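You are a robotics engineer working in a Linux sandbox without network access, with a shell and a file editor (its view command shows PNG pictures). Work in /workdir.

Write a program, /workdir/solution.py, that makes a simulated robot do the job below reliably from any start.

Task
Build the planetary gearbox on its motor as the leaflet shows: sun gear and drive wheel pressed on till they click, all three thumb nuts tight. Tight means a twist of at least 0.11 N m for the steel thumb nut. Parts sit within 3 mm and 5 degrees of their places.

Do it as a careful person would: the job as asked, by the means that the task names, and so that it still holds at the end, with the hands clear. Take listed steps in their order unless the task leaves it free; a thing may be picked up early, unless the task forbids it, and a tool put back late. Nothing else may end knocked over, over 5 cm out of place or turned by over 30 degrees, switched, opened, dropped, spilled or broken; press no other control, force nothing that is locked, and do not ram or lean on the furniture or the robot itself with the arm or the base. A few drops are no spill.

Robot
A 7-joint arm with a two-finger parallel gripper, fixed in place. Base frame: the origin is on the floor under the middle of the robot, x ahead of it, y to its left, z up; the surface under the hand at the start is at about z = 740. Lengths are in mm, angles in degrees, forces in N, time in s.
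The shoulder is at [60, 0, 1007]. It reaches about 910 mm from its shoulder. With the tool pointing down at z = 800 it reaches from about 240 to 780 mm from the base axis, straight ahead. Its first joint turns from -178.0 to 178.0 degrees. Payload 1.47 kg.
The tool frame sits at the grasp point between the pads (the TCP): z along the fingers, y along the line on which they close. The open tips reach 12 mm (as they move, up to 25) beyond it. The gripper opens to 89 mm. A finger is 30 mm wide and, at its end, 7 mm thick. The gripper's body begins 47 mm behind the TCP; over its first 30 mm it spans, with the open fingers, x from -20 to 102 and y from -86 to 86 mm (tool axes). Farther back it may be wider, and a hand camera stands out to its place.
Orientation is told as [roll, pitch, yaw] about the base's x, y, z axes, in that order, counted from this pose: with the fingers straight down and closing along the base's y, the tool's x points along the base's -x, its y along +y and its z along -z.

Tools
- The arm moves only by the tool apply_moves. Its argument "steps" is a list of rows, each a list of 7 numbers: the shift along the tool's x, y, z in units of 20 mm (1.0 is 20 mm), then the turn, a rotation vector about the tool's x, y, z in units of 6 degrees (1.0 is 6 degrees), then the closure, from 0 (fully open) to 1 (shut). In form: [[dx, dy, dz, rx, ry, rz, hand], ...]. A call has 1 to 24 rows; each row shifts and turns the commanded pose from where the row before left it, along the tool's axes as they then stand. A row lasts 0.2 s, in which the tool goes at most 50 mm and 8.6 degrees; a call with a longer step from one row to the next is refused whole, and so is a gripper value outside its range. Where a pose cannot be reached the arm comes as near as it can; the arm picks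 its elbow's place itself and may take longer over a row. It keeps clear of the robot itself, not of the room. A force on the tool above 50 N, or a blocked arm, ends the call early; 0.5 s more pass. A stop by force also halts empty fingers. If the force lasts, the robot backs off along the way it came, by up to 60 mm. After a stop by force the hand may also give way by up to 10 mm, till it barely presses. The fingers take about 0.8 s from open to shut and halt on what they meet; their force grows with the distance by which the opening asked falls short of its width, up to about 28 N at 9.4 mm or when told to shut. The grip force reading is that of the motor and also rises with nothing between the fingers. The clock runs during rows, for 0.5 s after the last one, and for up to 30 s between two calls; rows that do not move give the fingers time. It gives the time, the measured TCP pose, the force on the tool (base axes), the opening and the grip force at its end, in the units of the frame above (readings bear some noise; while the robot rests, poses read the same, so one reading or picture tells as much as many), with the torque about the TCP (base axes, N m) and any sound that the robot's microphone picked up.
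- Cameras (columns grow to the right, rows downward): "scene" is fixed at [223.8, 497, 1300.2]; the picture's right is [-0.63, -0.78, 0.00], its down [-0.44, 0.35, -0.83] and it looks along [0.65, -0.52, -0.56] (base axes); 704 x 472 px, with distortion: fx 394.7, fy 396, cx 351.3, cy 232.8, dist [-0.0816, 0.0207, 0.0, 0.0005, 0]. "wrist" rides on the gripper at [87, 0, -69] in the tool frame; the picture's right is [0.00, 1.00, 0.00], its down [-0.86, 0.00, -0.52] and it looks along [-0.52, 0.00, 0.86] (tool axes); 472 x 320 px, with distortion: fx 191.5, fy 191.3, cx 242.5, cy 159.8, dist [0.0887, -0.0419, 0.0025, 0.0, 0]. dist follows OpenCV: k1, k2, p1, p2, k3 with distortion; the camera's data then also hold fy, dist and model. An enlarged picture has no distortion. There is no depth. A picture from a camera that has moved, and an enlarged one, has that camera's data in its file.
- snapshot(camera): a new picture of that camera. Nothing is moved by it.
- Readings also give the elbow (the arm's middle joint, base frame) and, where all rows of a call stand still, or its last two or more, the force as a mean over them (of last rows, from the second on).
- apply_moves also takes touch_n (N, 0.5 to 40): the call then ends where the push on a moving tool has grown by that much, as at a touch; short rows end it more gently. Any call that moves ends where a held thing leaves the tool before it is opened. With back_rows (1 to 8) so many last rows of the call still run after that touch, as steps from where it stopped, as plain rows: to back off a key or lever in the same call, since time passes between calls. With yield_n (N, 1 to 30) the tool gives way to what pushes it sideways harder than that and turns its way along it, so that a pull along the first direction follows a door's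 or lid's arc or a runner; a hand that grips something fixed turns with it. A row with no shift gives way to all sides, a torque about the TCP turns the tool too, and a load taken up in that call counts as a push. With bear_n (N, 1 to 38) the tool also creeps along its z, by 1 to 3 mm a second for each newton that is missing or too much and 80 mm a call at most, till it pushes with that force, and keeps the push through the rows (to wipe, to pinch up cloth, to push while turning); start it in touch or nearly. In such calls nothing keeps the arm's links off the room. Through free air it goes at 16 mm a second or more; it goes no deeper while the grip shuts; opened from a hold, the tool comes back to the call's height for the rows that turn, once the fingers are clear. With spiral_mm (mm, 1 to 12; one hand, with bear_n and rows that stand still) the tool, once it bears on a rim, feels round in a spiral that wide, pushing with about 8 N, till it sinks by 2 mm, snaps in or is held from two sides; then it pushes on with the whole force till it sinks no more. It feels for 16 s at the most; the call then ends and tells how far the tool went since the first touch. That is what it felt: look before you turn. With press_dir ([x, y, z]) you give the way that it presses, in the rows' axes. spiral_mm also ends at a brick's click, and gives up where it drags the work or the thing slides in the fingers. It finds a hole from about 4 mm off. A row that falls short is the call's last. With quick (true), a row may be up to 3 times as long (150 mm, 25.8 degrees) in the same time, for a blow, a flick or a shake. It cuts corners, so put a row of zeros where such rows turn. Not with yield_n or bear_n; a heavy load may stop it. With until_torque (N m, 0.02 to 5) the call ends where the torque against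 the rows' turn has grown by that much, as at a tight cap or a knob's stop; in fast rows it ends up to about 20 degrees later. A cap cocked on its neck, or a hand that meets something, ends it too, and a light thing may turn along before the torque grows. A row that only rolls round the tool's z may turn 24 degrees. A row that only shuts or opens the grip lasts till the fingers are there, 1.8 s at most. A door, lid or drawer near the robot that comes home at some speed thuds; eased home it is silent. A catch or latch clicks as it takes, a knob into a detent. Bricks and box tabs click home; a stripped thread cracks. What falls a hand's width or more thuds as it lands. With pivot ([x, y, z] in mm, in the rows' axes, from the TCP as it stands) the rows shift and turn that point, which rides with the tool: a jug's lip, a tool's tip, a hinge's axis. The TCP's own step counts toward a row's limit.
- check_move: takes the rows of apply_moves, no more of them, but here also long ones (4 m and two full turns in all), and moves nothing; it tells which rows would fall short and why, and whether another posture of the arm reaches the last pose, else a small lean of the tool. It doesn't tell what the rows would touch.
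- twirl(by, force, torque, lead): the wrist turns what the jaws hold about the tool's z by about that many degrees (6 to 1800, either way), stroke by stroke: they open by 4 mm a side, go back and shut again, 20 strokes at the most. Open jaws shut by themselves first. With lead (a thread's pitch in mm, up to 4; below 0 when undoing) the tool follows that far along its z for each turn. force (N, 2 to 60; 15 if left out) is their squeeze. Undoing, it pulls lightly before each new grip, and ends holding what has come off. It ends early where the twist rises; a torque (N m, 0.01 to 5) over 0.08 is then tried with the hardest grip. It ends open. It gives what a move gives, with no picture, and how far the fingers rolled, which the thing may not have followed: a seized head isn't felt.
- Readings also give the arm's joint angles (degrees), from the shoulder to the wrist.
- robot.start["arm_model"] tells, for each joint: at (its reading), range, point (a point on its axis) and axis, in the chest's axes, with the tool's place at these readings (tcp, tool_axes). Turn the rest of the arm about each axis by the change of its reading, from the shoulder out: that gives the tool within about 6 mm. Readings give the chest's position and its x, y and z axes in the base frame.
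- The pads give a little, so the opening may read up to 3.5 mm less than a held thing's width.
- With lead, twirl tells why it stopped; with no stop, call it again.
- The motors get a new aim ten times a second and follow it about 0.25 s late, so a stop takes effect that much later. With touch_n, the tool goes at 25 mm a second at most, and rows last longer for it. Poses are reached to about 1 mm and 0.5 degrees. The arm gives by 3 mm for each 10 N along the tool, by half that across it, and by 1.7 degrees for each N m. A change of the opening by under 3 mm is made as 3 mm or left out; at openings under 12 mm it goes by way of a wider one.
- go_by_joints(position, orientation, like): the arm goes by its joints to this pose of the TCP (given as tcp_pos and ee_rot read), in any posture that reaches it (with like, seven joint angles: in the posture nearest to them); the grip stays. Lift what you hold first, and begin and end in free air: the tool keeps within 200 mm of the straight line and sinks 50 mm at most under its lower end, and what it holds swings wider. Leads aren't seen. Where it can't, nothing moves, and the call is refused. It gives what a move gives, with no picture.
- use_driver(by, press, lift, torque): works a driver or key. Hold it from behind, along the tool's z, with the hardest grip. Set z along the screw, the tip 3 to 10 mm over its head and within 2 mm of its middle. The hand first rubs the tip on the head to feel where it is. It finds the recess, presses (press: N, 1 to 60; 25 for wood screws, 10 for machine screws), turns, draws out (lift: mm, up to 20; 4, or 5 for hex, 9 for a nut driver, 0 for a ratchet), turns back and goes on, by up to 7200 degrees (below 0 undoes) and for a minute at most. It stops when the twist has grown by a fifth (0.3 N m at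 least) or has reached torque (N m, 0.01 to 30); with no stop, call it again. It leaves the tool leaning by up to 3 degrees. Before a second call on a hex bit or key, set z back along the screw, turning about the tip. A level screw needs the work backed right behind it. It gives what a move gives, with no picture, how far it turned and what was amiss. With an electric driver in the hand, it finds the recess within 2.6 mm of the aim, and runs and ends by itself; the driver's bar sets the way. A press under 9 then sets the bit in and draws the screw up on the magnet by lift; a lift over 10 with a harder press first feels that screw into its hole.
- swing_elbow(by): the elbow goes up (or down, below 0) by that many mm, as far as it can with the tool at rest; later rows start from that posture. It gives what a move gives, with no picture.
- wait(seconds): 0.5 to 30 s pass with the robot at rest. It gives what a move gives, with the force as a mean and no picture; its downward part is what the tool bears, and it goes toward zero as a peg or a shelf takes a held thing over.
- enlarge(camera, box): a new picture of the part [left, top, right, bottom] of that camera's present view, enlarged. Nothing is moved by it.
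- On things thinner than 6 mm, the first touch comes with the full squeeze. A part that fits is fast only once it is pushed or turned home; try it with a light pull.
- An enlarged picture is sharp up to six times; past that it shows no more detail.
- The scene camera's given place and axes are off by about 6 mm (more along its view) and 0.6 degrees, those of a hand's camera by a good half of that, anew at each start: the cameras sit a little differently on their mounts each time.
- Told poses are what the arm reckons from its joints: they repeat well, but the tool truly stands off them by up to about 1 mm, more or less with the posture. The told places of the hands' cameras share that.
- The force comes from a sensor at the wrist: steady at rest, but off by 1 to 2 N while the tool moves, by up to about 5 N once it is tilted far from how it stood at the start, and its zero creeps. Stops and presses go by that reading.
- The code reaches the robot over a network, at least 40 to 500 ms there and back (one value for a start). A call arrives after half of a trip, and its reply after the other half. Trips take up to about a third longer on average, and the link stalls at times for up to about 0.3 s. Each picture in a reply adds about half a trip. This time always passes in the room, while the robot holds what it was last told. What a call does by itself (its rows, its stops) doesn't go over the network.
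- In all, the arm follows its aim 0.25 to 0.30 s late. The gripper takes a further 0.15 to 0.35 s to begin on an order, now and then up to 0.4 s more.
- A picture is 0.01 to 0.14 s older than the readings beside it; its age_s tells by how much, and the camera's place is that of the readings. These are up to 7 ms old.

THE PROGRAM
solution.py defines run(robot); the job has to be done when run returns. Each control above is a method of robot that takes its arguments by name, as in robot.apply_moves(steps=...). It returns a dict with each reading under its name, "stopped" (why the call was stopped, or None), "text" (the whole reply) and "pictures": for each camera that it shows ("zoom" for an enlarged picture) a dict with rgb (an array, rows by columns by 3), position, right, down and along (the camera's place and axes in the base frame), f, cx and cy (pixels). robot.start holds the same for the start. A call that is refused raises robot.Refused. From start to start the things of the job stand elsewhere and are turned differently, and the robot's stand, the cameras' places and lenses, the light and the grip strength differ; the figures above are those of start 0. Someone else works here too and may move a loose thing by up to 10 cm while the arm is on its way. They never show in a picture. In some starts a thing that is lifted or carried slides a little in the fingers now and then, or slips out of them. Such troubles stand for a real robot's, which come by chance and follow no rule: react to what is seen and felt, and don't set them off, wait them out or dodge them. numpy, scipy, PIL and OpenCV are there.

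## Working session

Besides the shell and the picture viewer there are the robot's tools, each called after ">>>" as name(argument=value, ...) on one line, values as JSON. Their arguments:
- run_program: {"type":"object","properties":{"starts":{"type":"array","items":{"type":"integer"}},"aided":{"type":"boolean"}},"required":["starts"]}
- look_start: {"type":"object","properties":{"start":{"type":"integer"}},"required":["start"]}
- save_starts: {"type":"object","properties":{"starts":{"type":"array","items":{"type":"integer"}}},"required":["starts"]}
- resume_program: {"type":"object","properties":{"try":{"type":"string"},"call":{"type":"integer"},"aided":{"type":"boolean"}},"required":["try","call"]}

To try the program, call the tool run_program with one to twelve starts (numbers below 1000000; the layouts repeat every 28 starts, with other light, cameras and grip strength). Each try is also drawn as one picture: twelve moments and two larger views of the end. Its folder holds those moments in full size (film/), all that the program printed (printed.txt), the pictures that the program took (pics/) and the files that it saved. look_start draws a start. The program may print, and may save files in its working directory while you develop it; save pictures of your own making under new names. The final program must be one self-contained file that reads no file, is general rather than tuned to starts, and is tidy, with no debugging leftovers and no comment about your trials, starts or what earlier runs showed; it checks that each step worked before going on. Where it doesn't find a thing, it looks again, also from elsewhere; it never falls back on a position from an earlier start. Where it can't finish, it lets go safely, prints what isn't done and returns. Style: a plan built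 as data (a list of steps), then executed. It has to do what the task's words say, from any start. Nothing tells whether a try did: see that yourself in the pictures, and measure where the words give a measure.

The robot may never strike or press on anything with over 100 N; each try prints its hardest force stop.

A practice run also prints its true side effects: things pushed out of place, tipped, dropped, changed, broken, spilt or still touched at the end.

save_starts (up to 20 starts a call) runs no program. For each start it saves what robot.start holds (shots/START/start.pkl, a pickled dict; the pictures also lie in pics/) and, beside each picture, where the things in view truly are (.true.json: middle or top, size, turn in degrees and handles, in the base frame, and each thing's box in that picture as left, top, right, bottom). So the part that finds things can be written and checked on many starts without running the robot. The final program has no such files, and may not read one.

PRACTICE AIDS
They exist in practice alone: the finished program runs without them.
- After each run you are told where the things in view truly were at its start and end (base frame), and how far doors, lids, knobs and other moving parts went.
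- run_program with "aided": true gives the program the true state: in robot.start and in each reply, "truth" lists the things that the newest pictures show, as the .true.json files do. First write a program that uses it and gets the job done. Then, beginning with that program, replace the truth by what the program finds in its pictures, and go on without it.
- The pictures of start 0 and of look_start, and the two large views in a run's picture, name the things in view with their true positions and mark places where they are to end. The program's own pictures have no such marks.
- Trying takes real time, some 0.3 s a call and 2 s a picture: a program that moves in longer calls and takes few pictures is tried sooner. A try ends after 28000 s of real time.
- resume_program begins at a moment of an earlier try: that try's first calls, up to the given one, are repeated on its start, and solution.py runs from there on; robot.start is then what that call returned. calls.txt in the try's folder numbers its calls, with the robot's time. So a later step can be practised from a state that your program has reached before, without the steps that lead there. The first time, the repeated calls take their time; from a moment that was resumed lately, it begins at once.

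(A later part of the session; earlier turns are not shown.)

```bash
cd /workdir && sed -n 28,92p src/c_vision.py; cat src/d_*.py src/f_*.py
```

```text
    def project(self, points):
        """The pixels of points given in the camera's frame."""
        return self.focal * points[..., :2] / np.maximum(points[..., 2:], 1.0) + self.centre

    def pixels(self, points):
        return self.project(transform(inverse(self.camera), points))

    def corners(self):
        return np.array([[0, 0], [1, 0], [1, 1], [0, 1]]) * self.size

    def on_plane(self, pixels, z):
        """The points of a level plane that these pixels show; for rays near the horizon, points far out."""
        rays = np.column_stack([(pixels - self.centre) / self.focal, np.ones(len(pixels))]) @ self.camera[:3, :3].T
        return self.camera[:3, 3] + rays * (z - self.camera[2, 3]) / np.minimum(rays[:, 2:], -0.2)

    def shows(self, pixels, margin=2):
        return ((pixels > margin) & (pixels < self.size - 1 - margin)).all(-1)


def camera_pose(picture):
    matrix = np.eye(4)
    matrix[:3] = np.transpose([picture[key] for key in ("right", "down", "along", "position")])
    return matrix


def sample(image, pixels):
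    pixels = pixels.astype(np.float32)
    return cv2.remap(image, pixels[..., 0], pixels[..., 1], cv2.INTER_LINEAR, borderMode=cv2.BORDER_REPLICATE)


class TopView:
    """Pictures from one camera place, laid flat on a level plane, where level circles show as circles."""

    def __init__(self, views, low, high, z, grain):
        self.eye, self.low, self.z, self.grain = views[0].camera[:3, 3], np.array(low, float), z, grain
        self.size = np.ceil((np.array(high) - low) / grain).astype(int)
        self.image = np.zeros((*self.size[::-1], 3), np.float32)
        tensor = np.zeros_like(self.image)
        for view in views:
            corners = (view.on_plane(view.corners(), z)[:, :2] - self.low) / grain
            first, last = np.clip([corners.min(0), corners.max(0)], 0, self.size).astype(int)
            if min(last - first) < 4:
                continue
            plane = np.array([[grain, 0, low[0] + grain * first[0]], [0, grain, low[1] + grain * first[1]], [0, 0, z],
                              [0, 0, 1]])
            lens = np.array([[view.focal, 0, view.centre[0]], [0, view.focal, view.centre[1]], [0, 0, 1]])
            excess = grain * view.focal / (self.eye[2] - z)
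            source = cv2.GaussianBlur(view.smooth, (0, 0), 0.4 * excess) if excess > 1.5 else view.smooth
            flat = cv2.warpPerspective(source, lens @ inverse(view.camera)[:3] @ plane, tuple(last - first),
                                       flags=cv2.INTER_LINEAR | cv2.WARP_INVERSE_MAP, borderValue=(-1e3,) * 3)
            inside = cv2.erode(flat[..., 0], np.ones((5, 5)))[..., None] >= 0
            dx, dy = (cv2.Sobel(flat, -1, *order, scale=1 / 8) for order in ((1, 0), (0, 1)))
            xx, yy, xy = (np.einsum("ijk,ijk->ij", *pair) for pair in ((dx, dx), (dy, dy), (dx, dy)))
            window = np.s_[first[1]:last[1], first[0]:last[0]]
            np.copyto(tensor[window], np.dstack([xx - yy, 2 * xy, xx + yy]), where=inside)
            np.copyto(self.image[window], flat, where=inside)
        strengths = tensor[::3, ::3, 2]
        floor = 0.03 + (8 * np.percentile(strengths[strengths > 0], 30) if strengths.any() else 0)
        self.lines = [cv2.GaussianBlur(tensor[..., k] / (tensor[..., 2] + floor), (0, 0), 0.7) for k in (0, 1)]

    def scale(self, z):
        return (self.eye[2] - self.z) / (self.eye[2] - z)

    def cells(self, points):


# --------------------------------------------------------------------------------------------------- arm

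WRIST_LIMIT = 158.0
ZERO_TURN = pose(turn=(0, 180, 0))


class Arm:
    """Moves the tool and keeps the latest readings."""

    def __init__(self, robot):
        self.robot = robot
        self.reading = robot.start
        self.aim = self.pose
        self.closure = 0.0
        self.held_width = 0.0       # of the part in the fingers
        self.clicked = False
        self.shoulder = np.array([60.0, 0.0, 1007.0])

    @property
    def pose(self):
        turn = Rotation.from_euler("xyz", self.reading["ee_rot"], degrees=True).as_rotvec(degrees=True)
        return pose(self.reading["tcp_pos"], turn) @ ZERO_TURN

    @property
    def force(self):
        return np.array(self.reading.get("mean force", self.reading["ft_force"]))

    @property
    def opening(self):
        return self.reading["gripper_width"]

    def azimuth(self, position):
        return bearing(position[:2] - self.shoulder[:2])

    def wrist_turn(self, tool):
        """The heading counted from straight outward, which is about what the last joint has to turn."""
        return wrap(yaw_of(tool) - self.azimuth(tool[:3, 3]))

    def spare_reach(self, tool):
        """How far the arm is from being stretched out or folded up at this pose."""
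        x, y, z = transform(inverse(tool), self.shoulder)
        span = np.hypot(np.hypot(x, y) - 76.0, z + 247.0)
        return min(648.8 - span, span - 170.0)

    def take(self, reading, aim=None):
        """Notes a reply.  Without `aim`, the commanded pose is taken to be the measured one."""
        self.reading = reading
        self.aim = self.pose if aim is None else aim
        heard = str(reading.get("heard"))
        self.clicked |= "snap" in heard or "click" in heard
        if self.opening < 0.6 * self.held_width or self.held_width and "left the tool" in str(reading["stopped"]):
            self.held_width = 0.0
            raise Dropped
        return reading["stopped"]

    def follow(self, path, rest=0, **options):
        """Runs through the poses, one row each; tells why it was stopped, if it was."""
        path = list(path) + [path[-1] if path else self.aim] * rest
        for first in range(0, len(path), 24):
            rows, last = [], self.aim
            for target in path[first:first + 24]:
                step = inverse(last) @ target
                rows.append([*map(float, step[:3, 3] / 20), *map(float, turn_of(step) / 6), self.closure])
                last = target
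            reading = self.robot.apply_moves(steps=rows, **options)
            if self.take(reading, None if reading["stopped"] else last):
                return reading["stopped"]
        return None

    def line(self, target, step=30.0, turn=7.0, start=None):
        """The poses of a straight way to the target."""
        start = self.aim if start is None else start
        shift, rotation = target[:3, 3] - start[:3, 3], turn_of(target @ inverse(start))
        count = int(max(1, np.ceil(np.linalg.norm(shift) / step), np.ceil(np.linalg.norm(rotation) / turn)))
        spin = pose(turn=turn_of(start))
        return [pose(start[:3, 3] + shift * k / count, rotation * k / count) @ spin for k in range(1, count + 1)]

    def roll(self, by, step, start=None):
        """The poses of a turn about the tool's z."""
        start = self.aim if start is None else start
        count = int(max(1, np.ceil(abs(by) / step)))
        return [start @ upright(yaw=by * k / count) for k in range(1, count + 1)]

    def placed(self, position, like):
        """The pose at a position that has the wrist turn and the tilt of another."""
        return tool_pose(position, self.azimuth(position) + self.wrist_turn(like), tilt_of(like))

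    def swing(self, target, start=None, step=42.0):
        """The poses of a way round the shoulder on which the wrist stays within its range."""
        def coordinates(tool):
            position = tool[:3, 3]
            return np.array([np.linalg.norm(position[:2] - self.shoulder[:2]), self.azimuth(position), position[2],
                             self.wrist_turn(tool), tilt_of(tool)])

        first, last = coordinates(self.aim if start is None else start), coordinates(target)
        radius, azimuth, height, wrist, tilt = change = last - first
        length = np.linalg.norm([radius, np.radians(azimuth) * max(first[0], last[0]), height])
        count = int(max(1, np.ceil(length / step), np.ceil(np.hypot(azimuth + wrist, tilt) / 8)))
        path = []
        for k in range(1, count):
            radius, azimuth, height, wrist, tilt = first + change * k / count
            path.append(tool_pose(polar(radius, azimuth, height) + self.shoulder * (1, 1, 0), azimuth + wrist, tilt))
        return path + [target]

    def travel(self, target, height):
        """Goes up to a height, across and down to the target, and comes to rest."""
        start, end = (raised(tool, max(0.0, height - tool[2, 3])) for tool in (self.aim, target))
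        if apart(start, end) < 3 and np.linalg.norm(turn_of(inverse(start) @ end)) < 6:
            path = self.line(target)
        else:
            path = self.line(start) + [start] + self.swing(end, start) + [end] + self.line(target, start=end)
        self.go(path)

    def go(self, path):
        """Runs through poses in free air and comes to rest."""
        if self.follow(path, rest=1):
            raise Trouble("the arm was stopped on its way: " + self.reading["stopped"])

    @property
    def wound_up(self):
        """Whether the elbow has drifted far to one side."""
        return abs(self.reading["joint angles"][2]) > 25

    def unwind(self, target):
        """Goes by the joints to the target, with the elbow upright."""
        like = [self.azimuth(target[:3, 3]), 10, 0, 100, 0, 70, -self.wrist_turn(target)]
        angles = Rotation.from_matrix((target @ ZERO_TURN)[:3, :3]).as_euler("xyz", degrees=True)
        reading = self.robot.go_by_joints(position=target[:3, 3].tolist(), orientation=angles.tolist(),
                                          like=[float(angle) for angle in like])
        self.take(reading, None if reading["stopped"] else target)

    def set_opening(self, opening):
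        """Sets the opening that the next rows ask for."""
        self.closure = float(np.clip(1 - opening / FULL_OPENING, 0, 1))
        self.held_width *= opening == 0

    def grip(self, opening, rest=0):
        self.set_opening(opening)
        return self.follow([], rest=1 + rest)


# -------------------------------------------------------------------------------------------------- the plan

@dataclass
class Grip:
    """How the fingers meet an upright part."""
    width: float            # between the pads
    tips: float             # the height of the finger tips over the part's underside
    shift: float = 0.0      # where its axis lies along the tool's x
    turns: tuple = (0.0,)   # the tool's headings that will do, in the part's frame

    def holding(self, turn, tilt=0.0):
        """The tool's pose in the part's frame.  Tilted fingers hold it with their lower, rounded corner."""
        corner = (CORNER_RADIUS - 15 if tilt else self.shift, 0, tip_length(self.width) - CORNER_RADIUS)
        return tool_pose((0, 0, self.tips + CORNER_RADIUS), turn, tilt) @ pose(np.negative(corner))


@dataclass
class Step:
    shape: Shape
    guide: Shape            # what is measured to find the seat
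    seat: np.ndarray        # the part's place, round the guide's axis and over the motor's plate
    entry: float            # the height over the seat at which it meets what it goes on
    grip: Grip              # how it is held while it is put in
    push: Grip              # how the finger tips push on its top
    finish: str = "settle"  # the method of Builder that takes it home
    stop: float = 0.0       # the height over the seat down to which it slides freely in the fingers


def every(step, period=360):
    return tuple(range(0, period, step))


PLAN = [
    Step(CARRIER, MOTOR, upright(), 4, Grip(39.6, 0.3, -6, (0, -8, 8)), Grip(35, 4.5, -6)),
    Step(SUN, MOTOR, upright((0, 0, 4.5)), 10.5, Grip(17.4, 2, -11.5), Grip(7.5, 10, -10), "press", 1.2),
    *[Step(PLANET, CARRIER, upright(polar(PIN_CIRCLE, angle, 4.5), 15), 23, Grip(11.5, 11.5, -2, every(5, 30)), Grip(7.5, 18, -2))
      for angle in THIRDS],
    Step(RING, MOTOR, upright(), 43.2, Grip(54.7, 16, -9.5), Grip(50, 28.8, -9.5)),
    Step(OUTPUT, CARRIER, upright((0, 0, 22.5)), 5, Grip(7.9, 23, 0, every(15, 120)), Grip(0, 35.8)),
    Step(COVER, RING, upright((0, 0, 28.8)), 21, Grip(29.5, 6.5, 0, every(15, 120)), Grip(22, 13.7)),
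    Step(BEARING, COVER, upright((0, 0, 38.3)), 20, Grip(22, 2.3, 0, every(15)), Grip(12, 7), "settle", 2.2),
    *[Step(NUT, COVER, upright(polar(STUD_CIRCLE, angle, 33.9)), 9.3, Grip(16.7, 9.8, 0, every(15)), Grip(8, 16.3), "screw", 6.5)
      for angle in THIRDS],
    Step(WHEEL, COVER, upright((0, 0, 45.1)), 13.2, Grip(19.9, 8, 0, every(15)), Grip(7.5, 17), "press", 1.3),
]
```

```bash
cd /workdir && cat src/e_*.py
```

```text
# ------------------------------------------------------------------------------------- what is on the table

TABLE_GUESS = 740.0
PLATE_HEIGHT = 47.8
SHAFT_HEIGHT = 15.0
TRAVEL_HEIGHT = 185.0
GOOD_FIT = 0.5
FAIR_FIT = 0.45
FARTHEST_ROLL = 260.0
LEAFLET_LEAN = 25.0


def hidden_by(thing, point, eye):
    into = inverse(thing.pose)
    return thing.shape.hides(transform(into, [point]), transform(into, eye))[0]


class Bench:
    """Finds the motor and the loose parts, and knows where there is room."""

    def __init__(self, arm, camera, wanted):
        self.arm, self.camera = arm, camera
        self.table = TABLE_GUESS
        self.wanted = wanted    # the shapes of the motor and of the parts that are not on it yet
        self.things = []        # the motor and the loose parts
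        self.built = []         # the parts that are on the motor
        self.places = []        # all places where a thing has lain
        self.mirages = []       # places where a closer look showed nothing
        self.falls = {}         # for each shape, where such a part last fell

    @property
    def motor(self):
        return self.of_kind(MOTOR)[0]

    def of_kind(self, shape):
        return sorted((thing for thing in self.things if thing.shape is shape), key=lambda thing: -thing.quality)

    def lacks(self, shape):
        return len(self.of_kind(shape)) < self.wanted.count(shape)

    @property
    def stack(self):
        return [self.motor] + self.built

    @property
    def stack_top(self):
        return max(thing.pose[2, 3] + thing.shape.height for thing in self.stack)

    def in_stack(self, shape):
        return next(thing for thing in self.stack if thing.shape is shape)

    def travel(self, target):
        """Takes the empty hand to the target, and rights the elbow on the way if it needs that."""
        arm = self.arm
        if arm.wound_up:
            station = self.stations(arm.azimuth(arm.aim[:3, 3]))[0]
            arm.go(arm.line(raised(arm.aim, max(0, station[2, 3] - arm.aim[2, 3]))))
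            arm.unwind(station)
        arm.travel(target, self.table + TRAVEL_HEIGHT)

    def stations(self, azimuth):
        """Two poses for the tool that together show the table in one direction, near and far."""
        foot = self.arm.shoulder * (1, 1, 0)
        return [tool_pose(foot + polar(radius, azimuth, self.table + 260), azimuth, tilt)
                for radius, tilt in ((480, 0), (550, 31))]

    def look_at(self, place, kinds):
        """Notes the things of these kinds that lie round a place."""
        azimuth = self.arm.azimuth(place)
        radius = np.clip(np.linalg.norm(place[:2] - self.arm.shoulder[:2]) - 50, 300, 620)
        self.arm.set_opening(FULL_OPENING)
        self.travel(tool_pose(self.arm.shoulder * (1, 1, 0) + polar(radius, azimuth, self.table + 190), azimuth, 15))
        self.look_round(kinds)

    def survey(self, kinds, azimuth):
        """Looks over the table, from one direction outward, till all things of these kinds are found."""
        ahead = [azimuth + 38 * k for k in sorted(range(-2, 3), key=lambda k: abs(azimuth + 38 * k) + 100 * abs(k))]
        self.arm.set_opening(FULL_OPENING)
        while ahead and any(map(self.lacks, kinds)):
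            stations = self.stations(ahead.pop(0))
            for station in stations[::-1] if tilt_of(self.arm.aim) > 20 else stations:
                if any(map(self.lacks, kinds)):
                    self.travel(station)
                    self.look_round(kinds)
            if self.of_kind(MOTOR):
                ahead.sort(key=lambda direction: abs(direction - self.arm.azimuth(self.motor.pose[:3, 3])))

    def look_round(self, kinds):
        """Notes the things of these kinds that show from where the arm stands."""
        top = self.camera.overview(self.table)
        self.note_upright(top, kinds)
        for shape in kinds:
            if shape.rests and shape in self.falls and self.lacks(shape):
                self.note_fallen(top, shape)

    def note_upright(self, top, kinds):
        leads = []
        for shape in kinds:
            for score, place in top.candidates(shape, self.table + PLATE_HEIGHT * (shape is MOTOR), 25):
                if shape.period == 120 and shape.radius > 30:
                    score = min(score, 1.5 * top.best_yaw(shape, place)[1])
                if score > 0.35 and painted(shape, top.tint(shape, place)) and (
                        shape is MOTOR or not self.behind_stack(place + (0, 0, shape.height), top.eye)):
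                    leads.append((shape, place, score))
        pictures = []
        for shape, place, _ in sorted(leads, key=lambda lead: (-lead[0].radius // 15, -lead[2])):
            if any(self.overlap(thing, shape, place) and (thing.shape is shape or thing.shape.radius > 2 * shape.radius)
                   for thing in self.things):
                continue
            near = [view for where, view in pictures if np.linalg.norm(where - place) < 5]
            if not near:
                near = [self.camera.aim_at(place + (0, 0, shape.height / 2), shape.radius + 22)]
                pictures.append((place, near[0]))
            found = search(near[0], shape, place, 5, slack=4, by_colour=True)
            if found and found.quality > GOOD_FIT:
                self.note(found)

    def note_fallen(self, top, shape):
        """Looks at what is not accounted for round the place of a fall, the nearest first."""
        def distance(place):
            return np.linalg.norm((place - self.falls[shape])[:2])

        loose = [thing for thing in self.things if thing.shape is not MOTOR]
        places = [place for place in top.clutter(0.6 * shape.radius)
                  if distance(place) < FARTHEST_ROLL and not self.behind_stack(place, top.eye)
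                  and not any(hidden_by(thing, place, top.eye) or self.overlap(thing, shape, place) for thing in loose)]
        for place in sorted(places, key=distance)[:8]:
            place = top.eye + (place - top.eye) / top.scale(self.table + shape.radius) - (0, 0, shape.radius)
            view = self.camera.aim_at(place + (0, 0, shape.radius), shape.radius + 22)
            found = search(view, shape, place, 0.7 * shape.radius + 4, fallen=True)
            if found and found.quality > FAIR_FIT and self.note(found):
                return

    def behind_stack(self, point, eye):
        return bool(self.of_kind(MOTOR)) and any(hidden_by(thing, point, eye) for thing in self.stack)

    @staticmethod
    def overlap(thing, shape, place):
        return np.linalg.norm(thing.middle[:2] - place[:2]) < 0.65 * (thing.shape.radius + shape.radius)

    def note(self, found):
        """Keeps a find, unless something else fits better there or closer looks showed nothing; tells whether."""
        rivals = [thing for thing in self.things if self.overlap(thing, found.shape, found.middle)]
        if (any(thing.quality >= found.quality for thing in rivals)
                or sum(np.linalg.norm(found.middle[:2] - place) < 10 for place in self.mirages) > 1):
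            return False
        self.things = [thing for thing in self.things if thing not in rivals] + [found]
        self.places.append(found.middle[:2])
        return True

    def calibrate(self):
        """Finds how the camera truly sits on the hand, from views of the motor from several sides."""
        arm, camera, motor = self.arm, self.camera, self.motor
        centre = motor.pose[:3, 3]
        outward = arm.azimuth(centre)
        motor.pose = turned_near(motor.pose, outward, 120)
        finds, tools, tolds = [], [], []
        for turn, back in ((0, 80), (-120, 0), (120, 0), (0, 0)):
            station = tool_pose(centre + polar(-back, outward, 80), outward + turn)
            arm.travel(station, station[2, 3] if finds else self.table + TRAVEL_HEIGHT)
            view = camera.aim_at(centre + (0, 0, 18), 58)
            tools.append(arm.pose)
            tolds.append(view.told)
            found = search(view, MOTOR, centre, 20, slack=4)
            if found:
                found = fit(view, MOTOR, turned_near(found.pose, outward, 120), shift=(3, 3, 5), turn=(1, 1, 3))
            if found and found.quality > GOOD_FIT:
                finds.append(found)
        if len(finds) < 3:
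            raise Trouble("the motor did not show well enough to calibrate the camera")

        def placer(view):
            return lambda n: inverse(view.told @ pose(n[:3], n[3:6])) @ motor.pose @ upright(n[6:9], n[9])

        marks = np.array([polar(STUD_CIRCLE, angle, z) for angle in THIRDS for z in (0, 43)])
        spreads = np.array([4, 4, 4, 0.5, 0.5, 0.5, 20, 20, 20, 10])

        def misfits(numbers):
            return np.concatenate([(seen.view.project(transform(placer(seen.view)(numbers), marks))
                                    - seen.view.pixels(transform(seen.pose, marks))).ravel() for seen in finds]
                                  + [numbers / spreads])

        numbers = least_squares(misfits, np.zeros(10)).x
        numbers = refine([Sight(seen.view, MOTOR, placer(seen.view)) for seen in finds], numbers, spreads, (0.7, 0.4, 0.3, 0.3))
        camera.correction = pose(numbers[:3], numbers[3:6])
        camera.match_readings(tools, tolds)
        motor.pose = shifted(motor.pose @ upright(numbers[6:9], numbers[9]), -camera.offset)
        self.feel_height()

    def feel_height(self):
        """Touches the motor's shaft, since views from all round leave the camera's height open."""
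        arm, camera, motor = self.arm, self.camera, self.motor
        heading = arm.azimuth(motor.pose[:3, 3])
        touching = tool_pose(motor.pose[:3, 3] + polar(3.5, heading + 90, SHAFT_HEIGHT + tip_length(0)), heading)
        arm.grip(0)
        if arm.follow(arm.line(raised(touching, 18)), touch_n=4) or not arm.follow(
                arm.line(raised(touching, -16), step=1.5), touch_n=3):
            raise Trouble("the motor's shaft is not where it shows")
        error = arm.pose[2, 3] - touching[2, 3]
        arm.follow(arm.line(raised(arm.aim, 60)))
        camera.correction = inverse(camera.told_mount) @ pose((0, 0, -error)) @ camera.mount
        motor.pose = raised(motor.pose, error)
        self.table = motor.pose[2, 3] - PLATE_HEIGHT
        for thing in self.things:
            if thing is not motor:
                seen_at = thing.view.pixels(thing.pose[None, :3, 3])
                thing.view.camera = camera.tool_at(thing.view.told) @ camera.mount
                thing.pose = upright(thing.view.on_plane(seen_at, self.table)[0], yaw_of(thing.pose))

    def clearance(self, tool, hand, things):
        """How far the hand at this pose stays from these things.  Heights are known better, and count fourfold."""
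        skin = transform(tool, hand.skin)
        columns = np.array([[*transform(thing.pose, (x, y, top)), radius] for thing in things if apart(thing.pose, tool) < 340
                            for x, y, _, radius, _, top in thing.shape.solids]).reshape(-1, 4)
        skin = skin[skin[:, 2] < columns[:, 2].max(initial=0) + 10]
        beside = np.hypot(skin[:, :1] - columns[:, 0], skin[:, 1:2] - columns[:, 1]) - columns[:, 3]
        return np.maximum(beside, 4 * (skin[:, 2:] - columns[:, 2])).min(initial=10.0)

    def leaflet_clearance(self, tool, hand, part):
        """The same for a leaflet that leans back from just behind the part, or from well behind the motor."""
        into = inverse(self.motor.pose)
        foot = max(transform(into, part.middle)[0] + part.shape.radius + 30, 150)
        skin = transform(into @ tool, hand.skin)
        return (foot + (skin[:, 2] + PLATE_HEIGHT) * np.tan(np.radians(LEAFLET_LEAN)) - skin[:, 0]).min()

    def free_spots(self, near):
        """Roomy places within easy reach, the best first, among the places where things have lain."""
        places = np.array(self.places)
        spots = np.vstack([(share * places[:, None] + (1 - share) * places).reshape(-1, 2) for share in (0, 0.25, 0.5)])
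        room = np.min([np.linalg.norm(spots - thing.pose[:2, 3], axis=1) - thing.shape.radius * (1 + 0.7 * (thing.shape is MOTOR))
                       for thing in self.things], 0)
        radius = np.linalg.norm(spots - self.arm.shoulder[:2], axis=1)
        merit = np.minimum(room, 75) - np.maximum(0, np.abs(radius - 510) - 80) - 0.02 * np.linalg.norm(spots - near[:2], axis=1)
        best = []
        for spot in spots[np.argsort(-merit)]:
            if len(best) < 5 and all(np.linalg.norm(spot - other[:2]) > 35 for other in best):
                best.append(np.array([*spot, self.table]))
        return best
```

```bash
cd /workdir && cat src/g_*.py
```

```text
# ---------------------------------------------------------------------------------------------- the builder

PICK_HOVER = 45.0
SEAT_HOVER = 25.0
CARRY_HEIGHT = 44.0
APPROACH_SLACK = 10.0
RELEASE_SLACK = 5.0
LEAST_CLEARANCE = 1.0
LEAST_SPARE_REACH = 9.0
TILTS = (-22, -11, 0, 12, 25, 38, 50, 62)       # those at which the hand stays clear of the table
UNFIT = -100.0                                  # the merit of a pose that has no room
SPINS = (0, -5, 5, -10, 10)                     # by which a part may have turned since it was seen
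SEAT_TOLERANCE = 1.5
SETTLE_FORCE = 10.0
PRESS_FORCES = (24.0, 34.0)
THREAD_PITCH = 1.0
STROKE_LIMIT = 150.0
TWISTS = (0.16, 0.145, 0.13, 0.12)              # N m; the later ones are for fingers that slip before the first


@dataclass
class Grasp:
    """A way to take a part from the table."""
    width: float
    holding: np.ndarray     # the tool's pose in the part's frame
    direct: bool = False    # whether the part can be put in that way
    swing: float = 0.0      # else, by how much the tool's tilt changes before it is set down again


class Builder:
    def __init__(self, robot, plan):
        self.arm = Arm(robot)
        self.camera = Camera(robot, self.arm)
        self.bench = Bench(self.arm, self.camera, [MOTOR] + [step.shape for step in plan])
        self.held = None        # the part in the hand, with its pose in the tool's frame

    def prepare(self):
        """Finds the motor and the parts, and calibrates the camera."""
        arm, bench = self.arm, self.bench
        azimuth = arm.azimuth(arm.pose[:3, 3])
        azimuth -= 20 * np.sign(azimuth)
        arm.unwind(bench.stations(azimuth)[0])
        bench.survey(KINDS, azimuth)
        if bench.lacks(MOTOR):
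            bench.survey(KINDS, azimuth + 19)
        if bench.lacks(MOTOR):
            raise Trouble("the motor was not found")
        bench.calibrate()

    # ------------------------------------------------------------------------------------- choosing grasps

    def in_range(self, tool):
        above = raised(tool, self.bench.table + TRAVEL_HEIGHT - tool[2, 3])
        return (abs(self.arm.wrist_turn(tool)) < WRIST_LIMIT
                and min(self.arm.spare_reach(tool), self.arm.spare_reach(above)) > LEAST_SPARE_REACH)

    def merit(self, tool, room):
        """How good a pose is; `room` gives the hand's clearance there."""
        if not self.in_range(tool):
            return 10 * UNFIT
        clearance = room()
        return min(clearance, 6.0) - (self.arm.wrist_turn(tool) / 110) ** 2 + UNFIT * (clearance < LEAST_CLEARANCE)

    def table_merit(self, grasp, part):
        """The merit of a grasp on a part that is on the table."""
        bench, tool = self.bench, part.pose @ grasp.holding
        wide, narrow = hand_at(grasp.width + APPROACH_SLACK), hand_at(grasp.width + 3)

        def room():
            others = [thing for thing in bench.things if thing is not part] + bench.built
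            free = min(bench.clearance(tool, wide, others) - 2, bench.leaflet_clearance(tool, wide, part))
            own = 1.0 if has_fallen(part.pose) or grasp.swing else min(bench.clearance(tool, hand, [part]) for hand in (wide, narrow))
            return free if own > 0.9 else min(free, own - 1)

        return self.merit(tool, room)

    def seat_of(self, step, guide=None):
        """Where the step's part belongs; a planet gear is turned so that it meshes with the sun gear."""
        bench = self.bench
        guide = (guide or bench.in_stack(step.guide)).pose
        mesh = wrap(yaw_of(guide) - yaw_of(bench.in_stack(SUN).pose), 30) if step.shape is PLANET else 0.0
        return upright((*guide[:2, 3], bench.motor.pose[2, 3]), yaw_of(guide)) @ step.seat @ upright(yaw=mesh)

    def best_seating(self, step, holding):
        """Of the equal ways to seat a part that is held like this, the best as (merit, its spin)."""
        def merit(spin):
            tool = self.seat_of(step) @ upright((0, 0, step.stop + 0.5), spin) @ holding
            return self.merit(tool, lambda: min(self.bench.clearance(tool, hand_at(step.grip.width + slack), self.bench.stack)
                                                for slack in (0, RELEASE_SLACK)))

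        return max((merit(spin), spin) for spin in every(step.shape.period or 15))

    def choose_grasp(self, step, part):
        """The best grasp in which the part can be put in; else one in which it can be set down better."""
        grip, period = step.grip, step.shape.period
        seatings = np.array([self.best_seating(step, grip.holding(turn))[0] if period else 0 for turn in grip.turns])
        seatings = np.minimum(seatings - min(seatings.max(), 0), 0)
        direct = [(seating, Grasp(grip.width, grip.holding(turn + spin), True))
                  for turn, seating in zip(grip.turns, seatings) for spin in every(period or 360)]
        grips = [replace(grip, shift=0.0)] + [replace(grip, tips=step.shape.height - 7)] * (step.shape is RING)
        relays = ([(0, Grasp(grip.width, other.holding(turn, tilt))) for other in grips for turn in every(5)]
                  for tilt in (0, 12, 20, 28, 35, 42, 48))
        for options in self.righting_grasps(part) if has_fallen(part.pose) else chain([direct], relays):
            merit, grasp = max(((bonus + self.table_merit(grasp, part), grasp) for bonus, grasp in options),
                               key=lambda option: option[0])
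            if merit > UNFIT / 2:
                return grasp
        raise Trouble(f"the {part.shape.name} lies where the hand cannot take it")

    def righting_grasps(self, part):
        """Groups of grasps across a fallen part, those first that let it be turned up farthest and set down softest."""
        shape, lean, table = part.shape, lean_of(part.pose), self.bench.table
        width, top_side = 2 * shape.radius - 0.3, bearing(part.pose[:2, 2])
        waist = transform(part.pose, (0, 0, shape.waist))
        waist[2] = max(waist[2], table + 6.5)
        hand, groups = hand_at(width), []
        for tilt, way, along in product(TILTS, (1, -1), (-8, -5, -2, 1, 4)):
            swing = np.clip(tilt + way * lean, TILTS[0], TILTS[-1]) - tilt
            headings = every(20) if lean > 150 else [top_side + 90 - 90 * way]
            tools = [tool_pose(waist, heading, tilt) @ pose((-along, 0, 3.5 - tip_length(width))) for heading in headings]
            if swing and hand.lowest(tools[0]) > table + 0.7:
                grasps = [Grasp(width, inverse(part.pose) @ tool, swing=swing) for tool in tools]
                end = tool_pose((0, 0, 0), 0, tilt + swing)
                drop = max(0.0, shape.lowest(end @ inverse(grasps[0].holding)) - hand.lowest(end))
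                cost = (lean - abs(swing)) / 8 + drop / 4 + (abs(tilt) + abs(tilt + swing)) / 100
                groups.append((cost, [(0, grasp) for grasp in grasps]))
        return [options for _, options in sorted(groups, key=lambda group: group[0])]

    # ------------------------------------------------------------------------------------------ fetching

    def next_part(self, shape, near):
        """The loose part of this kind to take next; if none is known, it is looked for from a place outward."""
        bench = self.bench
        if bench.lacks(shape):
            bench.look_at(near, [shape])
        for offset in (0, 19, -10):
            if not bench.of_kind(shape):
                bench.survey([shape], self.arm.azimuth(near) + offset)
        if not bench.of_kind(shape):
            raise Trouble(f"no {shape.name} was found")
        return max(bench.of_kind(shape), key=lambda part: has_fallen(part.pose))

    def fetch(self, step):
        """Takes the step's part from the table, so that it can be put in."""
        arm, bench, shape = self.arm, self.bench, step.shape
        place = bench.motor.pose[:3, 3]
        for _ in range(16):
            part = self.next_part(shape, place)
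            place = np.array([*part.middle[:2], bench.table])
            part.pose = shape.laid(part.pose, place)
            grasp = self.choose_grasp(step, part)
            arm.set_opening(grasp.width + APPROACH_SLACK)
            bench.travel(raised(part.pose @ grasp.holding, PICK_HOVER))
            if not self.confirm(part, place) or self.table_merit(grasp, part) < UNFIT:
                continue
            if not self.take(part, grasp):
                bench.look_at(place, [kind for kind in KINDS[1:] if kind in bench.wanted])
                continue
            bench.things.remove(part)
            if grasp.direct:
                return
            self.set_down(grasp.swing)
        raise Trouble(f"the {shape.name} could not be taken")

    def confirm(self, part, place):
        """Measures a loose part from close by; tells whether it lies as expected."""
        bench, camera, shape = self.bench, self.camera, part.shape
        fallen = shape in bench.falls
        view = camera.aim_at(part.middle, shape.radius + 14 + 8 * fallen)
        self.arm.aim = camera.tool_at(view.told)
        seen = search(view, shape, place, 10 + 6 * fallen, [camera.fingers(view)], fallen=fallen)
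        if not seen or seen.quality < (FAIR_FIT if has_fallen(seen.pose) else GOOD_FIT):
            bench.things.remove(part)
            bench.mirages.append(place[:2])
            return False
        expected, period = part.pose, shape.period or 1
        part.pose = max((seen.pose @ upright(yaw=spin) for spin in every(period)), key=lambda frame: frame[:3, 0] @ expected[:3, 0])
        return apart(expected, part.pose) < 4 and np.linalg.norm(turn_of(inverse(expected) @ part.pose)) < 8

    def take(self, part, grasp):
        """Goes down to the part and grips it; tells whether that worked."""
        arm, tool = self.arm, part.pose @ grasp.holding
        way = arm.line(raised(tool, 2), step=5) + arm.line(tool, step=1, start=raised(tool, 2))
        if not arm.follow(way, touch_n=4) and arm.pose[2, 3] > tool[2, 3] + 0.3:
            arm.follow(arm.line(raised(arm.aim, tool[2, 3] - arm.pose[2, 3]), step=0.5), touch_n=4)
        if arm.pose[2, 3] < tool[2, 3] + 1.5:
            arm.grip(0, rest=1)
            if abs(arm.opening - grasp.width + 1) < 3:
                arm.held_width = arm.opening
                self.held = Found(part.shape, inverse(arm.pose) @ part.pose)
                if not grasp.direct or self.look_at_held(part) > FAIR_FIT:
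                    return True
        self.let_go(grasp.width + APPROACH_SLACK, PICK_HOVER)
        return False

    def look_at_held(self, standing=None):
        """Measures how the part sits between the pads, and tells how well it shows.

        `standing` is the part as it was seen before the pads centred it, if it has not been lifted since.
        """
        shape, camera = self.held.shape, self.camera
        view = camera.aim_at(shape.middle(self.arm.pose @ self.held.pose), shape.radius + 8)
        tool = camera.tool_at(view.told)
        guess, spins = tool @ self.held.pose, (0,)
        if standing:
            guess = shifted(standing.pose, -transform(inverse(tool), standing.middle)[1] * tool[:3, 1])
            spins = SPINS if shape.period else spins
        seen = fit(view, shape, guess, [camera.fingers(view)], (2, 1, 0.02), (0.02, 0.02, 5), yaw_of(tool), spins)
        self.held = replace(seen, pose=inverse(tool) @ seen.pose)
        return seen.quality

    def has_slid(self):
        """Looks at the held part again; tells whether it has moved between the pads."""
        before = self.held
        if self.look_at_held() > 0.62 * before.quality and np.linalg.norm(self.held.pose[:3, 3] - before.pose[:3, 3]) < 1.2:
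            return False
        self.held = before
        return True

    def lowest(self, tool):
        """The height of the lowest point of the hand and the held part."""
        return min(self.held.shape.lowest(tool @ self.held.pose), hand_at(round(self.arm.opening)).lowest(tool))

    def carry(self, target):
        """Takes the held part to the target: slowly and low, as long as the motor is not in the way."""
        arm, bench, hand = self.arm, self.bench, hand_at(round(self.arm.opening))

        def lifted(tool, height):
            return raised(tool, max(0.0, height - self.lowest(tool)))

        def beside_motor(tool):
            return (apart(tool, bench.motor.pose) > MOTOR.radius + max(self.held.shape.radius, 30) + 5
                    and bench.clearance(tool, hand, bench.stack) > 8)

        start = lifted(arm.aim, bench.table + CARRY_HEIGHT)
        way = arm.swing(arm.placed((*target[:2, 3], start[2, 3]), start), start, step=18)
        low = [start] + list(takewhile(beside_motor, way))
        turn = arm.swing(arm.placed(low[-1][:3, 3], target), low[-1])
        low += takewhile(beside_motor, turn)
        if len(low) <= len(way) + len(turn):
            height = max(lifted(tool, bench.stack_top + 10)[2, 3] for tool in (low[-1], target))
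            up, over = (raised(tool, height - tool[2, 3]) for tool in (low[-1], target))
            low += arm.line(up, start=low[-1]) + [up] + arm.swing(over, up, step=25)
        arm.go(arm.line(start, step=15) + low[1:] + arm.line(target, step=15, start=low[-1]))

    def set_down(self, swing=0.0):
        """Puts the held part on a free place of the table, with the tool's tilt changed by `swing`."""
        arm, bench, shape = self.arm, self.bench, self.held.shape
        grasp, options = Grasp(round(arm.opening), inverse(self.held.pose), swing=swing), []
        for rank, spot in enumerate(bench.free_spots(arm.pose[:3, 3])):
            tools = [tool_pose(spot, arm.azimuth(spot) + turn, tilt_of(arm.aim) + swing) for turn in range(-150, 151, 15)]
            parts = [Found(shape, shape.laid(tool @ self.held.pose, spot)) for tool in tools]
            merit, part = max(((self.table_merit(grasp, part), part) for part in parts), key=lambda option: option[0])
            options.append((0.3 * rank - merit, rank, part))
        for _, _, part in sorted(options)[:3]:
            tool = part.pose @ grasp.holding
            tool = raised(tool, bench.table - self.lowest(tool))
            self.carry(raised(tool, CARRY_HEIGHT))
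            arm.follow(arm.line(raised(tool, 10), step=5) + arm.line(raised(tool, -5), step=1.2, start=raised(tool, 10)), touch_n=3)
            if arm.pose[2, 3] < tool[2, 3] + 10:
                break
        self.let_go(grasp.width + APPROACH_SLACK, PICK_HOVER)
        if lean_of(part.pose) < 45:
            part.pose = shape.laid(upright(yaw=yaw_of(part.pose)), (*part.middle[:2], bench.table))
        bench.things.append(part)

    def let_go(self, opening, rise):
        self.arm.grip(opening, rest=1)
        self.held = None
        self.arm.follow(self.arm.line(raised(self.arm.aim, rise), step=12), rest=1)
        self.arm.aim = self.arm.pose

    # ---------------------------------------------------------------------------------------- putting in

    def measure(self, thing, **options):
        """Where the motor or a part on it shows now."""
        camera = self.camera
        view = camera.aim_at(thing.middle, min(thing.shape.radius + 8, 54))
        blockers = [camera.fingers(view)] + [(other.shape, other.pose) for other in self.bench.stack if other is not thing]
        if self.held:
            blockers.append((self.held.shape, camera.tool_at(view.told) @ self.held.pose))
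        spins = SPINS if thing.shape in (CARRIER, SUN, PLANET) else (0,)
        return fit(view, thing.shape, thing.pose, blockers, spins=spins, **options)

    def follow_gears(self):
        """Notes how the carrier and the sun gear have turned on the motor."""
        bench = self.bench
        for shape, riders in ((CARRIER, (CARRIER, PLANET)), (SUN, (SUN,))):
            gear = bench.in_stack(shape)
            seen = self.measure(gear)
            if seen.quality > GOOD_FIT:
                turn = gear.pose @ upright(yaw=yaw_of(seen.pose) - yaw_of(gear.pose)) @ inverse(gear.pose)
                for thing in bench.built:
                    thing.pose = turn @ thing.pose if thing.shape in riders else thing.pose

    def put_in(self, step, wary):
        """Takes the held part to its seat and slides it on; gives the seat, or None if it has to be gripped anew."""
        arm, bench = self.arm, self.bench
        spin = upright(yaw=self.best_seating(step, inverse(self.held.pose))[1])
        seat = self.seat_of(step) @ spin
        hover = max(step.entry + SEAT_HOVER, bench.stack_top + 10 - seat[2, 3])
        self.carry(raised(seat, hover) @ inverse(self.held.pose))
        for _ in range(3):
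            if self.has_slid() and wary:
                break
            guide = self.measure(bench.in_stack(step.guide))
            arm.aim = self.camera.tool_at(guide.view.told)
            if guide.quality > FAIR_FIT:
                seat = self.seat_of(step, guide) @ spin
            arm.go(arm.line(raised(seat, step.entry + 6) @ inverse(self.held.pose), step=10))
            if self.slide_on(step, seat):
                return seat
            arm.go(arm.line(raised(arm.aim, hover - self.gap(seat)), step=10))
            if step.shape is PLANET:
                self.follow_gears()
        self.set_down()
        return None

    def gap(self, seat):
        """How high the held part is over its seat."""
        return (self.arm.pose @ self.held.pose)[2, 3] - seat[2, 3]

    def lower(self, step, seat):
        """Lowers the held part till it touches; gives the gap that is left."""
        self.arm.follow(self.arm.line(raised(self.arm.aim, step.stop - 3 - self.gap(seat)), step=1.5), touch_n=5)
        return self.gap(seat)

    def slide_on(self, step, seat):
        """Lowers the held part, and feels round where it is held up; tells whether it is on."""
        deep = step.stop + SEAT_TOLERANCE
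        for _ in range(3):
            gap = self.lower(step, seat)
            if gap < deep:
                break
            self.arm.follow([], rest=6, bear_n=8, spiral_mm=2.5)
            if not deep < self.gap(seat) < gap - 1.5:
                break
        return self.gap(seat) < max(deep, step.entry - 5)

    # ---------------------------------------------------------------------------------------- taking home

    def push(self, step, seat, force=0.0):
        """Touches the part's top with the finger tips and pushes on it; gives its height over the seat."""
        arm = self.arm
        tool = seat @ step.push.holding(yaw_of(arm.aim) - yaw_of(seat))
        arm.grip(step.push.width)
        arm.go(arm.line(raised(tool, step.entry + 3), step=10))
        touched = arm.follow(arm.line(raised(tool, -4), step=1.5), touch_n=4)
        if touched and force:
            arm.follow([], rest=12, bear_n=force)
        height = arm.pose[2, 3] - tool[2, 3]
        arm.follow(arm.line(raised(arm.aim, 0.7 * force + 8), step=8))
        arm.go(arm.line(seat @ raised(step.grip.holding(yaw_of(tool) - yaw_of(seat)), PICK_HOVER)))
        return height

    def shows_home(self, step, seat):
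        self.arm.grip(60)
        seen = self.measure(Found(step.shape, seat), shift=(0.3, 0.3, 3), widths=(2, 1.2, 0.7, 0.4, 0.3, 0.3))
        return seen.quality > GOOD_FIT and abs(seen.pose[2, 3] - seat[2, 3]) < SEAT_TOLERANCE

    def settle(self, step, seat):
        """Lets go of a part that slides home, and helps it down if need be; tells whether it is home."""
        down = self.gap(seat) < SEAT_TOLERANCE and not step.stop
        self.let_go(step.grip.width + RELEASE_SLACK, PICK_HOVER)
        if down and self.shows_home(step, seat):
            return True
        height = self.push(step, seat, SETTLE_FORCE)
        if height > SEAT_TOLERANCE:
            self.take_back(step, raised(seat, height))
        elif height < -2 * SEAT_TOLERANCE:
            raise Dropped
        return height <= SEAT_TOLERANCE

    def take_back(self, step, where):
        """Grips a part that sticks over its seat, and draws it off."""
        arm = self.arm
        grasp = Grasp(step.grip.width, step.grip.holding(yaw_of(arm.aim) - yaw_of(where)), True)
        arm.grip(grasp.width + RELEASE_SLACK)
        if not self.take(Found(step.shape, where), grasp):
            raise Trouble(f"the {step.shape.name} sticks over its seat")
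        arm.go(arm.line(raised(arm.aim, step.entry + SEAT_HOVER), step=6))

    def press(self, step, seat):
        """Lets go of the part and presses it on till it clicks."""
        arm = self.arm
        self.let_go(step.grip.width + RELEASE_SLACK, step.shape.height + 5)
        for force in PRESS_FORCES:
            height = self.push(step, seat, force)
            if arm.clicked and height < SEAT_TOLERANCE + 1:
                return True
        if height > step.stop + SEAT_TOLERANCE:
            self.take_back(step, raised(seat, height))
            return False
        raise Trouble(f"the {step.shape.name} did not click")

    def screw(self, step, seat):
        """Turns the held nut down its stud, stroke by stroke, till it takes the twist."""
        arm, opening = self.arm, step.grip.width + RELEASE_SLACK
        gap, twists, down, tight = self.gap(seat), list(TWISTS), False, False
        self.held, arm.held_width = None, 0.0
        for _ in range(18):
            if not down:
                bearing_on, by = raised(arm.aim, -0.8), arm.wrist_turn(arm.aim) + STROKE_LIMIT
                down = bool(arm.follow([arm.aim, bearing_on] + arm.roll(by, 23.5, bearing_on), until_torque=0.07))
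                gap = max(0.0, gap - THREAD_PITCH * by / 360)
            elif arm.follow(arm.roll(72, 3), until_torque=twists.pop(0)):
                arm.follow(arm.roll(6, 2))
                tight = True
                break
            elif not twists:
                break
            else:
                down = False
            arm.grip(opening)
            back = arm.roll(arm.wrist_turn(arm.aim) - STROKE_LIMIT * (not down), 23.5)
            arm.follow(back + [raised(seat, gap) @ step.grip.holding(yaw_of(back[-1]) - yaw_of(seat))])
            arm.grip(0)
        self.let_go(opening, PICK_HOVER)
        if not tight or not (self.shows_home(step, seat) or abs(self.push(step, seat)) < SEAT_TOLERANCE + 1):
            raise Trouble(f"the {step.shape.name} is not tight on its seat")
        return True

    # ------------------------------------------------------------------------------------------ the steps

    def perform(self, step):
        """Does one step of the plan, and tries again after a slip."""
        bench = self.bench
        if step.shape is PLANET:
            self.follow_gears()
        for attempt in range(8):
            try:
                if not self.held:
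                    self.fetch(step)
                self.arm.clicked = False
                seat = self.put_in(step, wary=attempt < 4)
                if seat is not None and getattr(self, step.finish)(step, seat):
                    bench.built.append(Found(step.shape, seat))
                    bench.wanted.remove(step.shape)
                    return
            except Dropped:
                self.after_drop(step)
        raise Trouble(f"the {step.shape.name} would not go in")

    def after_drop(self, step):
        """Looks for the part that fell."""
        arm, bench = self.arm, self.bench
        place = bench.falls[step.shape] = arm.pose[:3, 3]
        self.let_go(step.grip.width + RELEASE_SLACK, PICK_HOVER)
        bench.look_at(place, [step.shape])
        bench.survey([step.shape], arm.azimuth(place))

    def retire(self):
        """Sets down what is held and takes the hand clear."""
        arm, bench = self.arm, self.bench
        if self.held:
            with suppress(Dropped):
                arm.follow(arm.line(raised(arm.aim, max(0.0, bench.stack_top + 10 - self.lowest(arm.aim))), step=6))
                self.set_down()
        if arm.closure > 0 and arm.reading["grasp_force"] > 5:
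            self.let_go(arm.opening + RELEASE_SLACK, PICK_HOVER)
        bench.travel(bench.stations(arm.azimuth(arm.aim[:3, 3]))[0])
        arm.grip(FULL_OPENING)


def run(robot):
    builder = Builder(robot, PLAN)
    done = 0
    try:
        builder.prepare()
        for step in PLAN:
            builder.perform(step)
            done += 1
        print("The gearbox is built.")
    except (Trouble, robot.Refused) as trouble:
        print(f"Stopped: {trouble}.  Not done:", ", ".join(step.shape.name for step in PLAN[done:]))
    try:
        builder.retire()
    except (Trouble, robot.Refused) as trouble:
        print(f"The hand could not be taken clear: {trouble}.")
```

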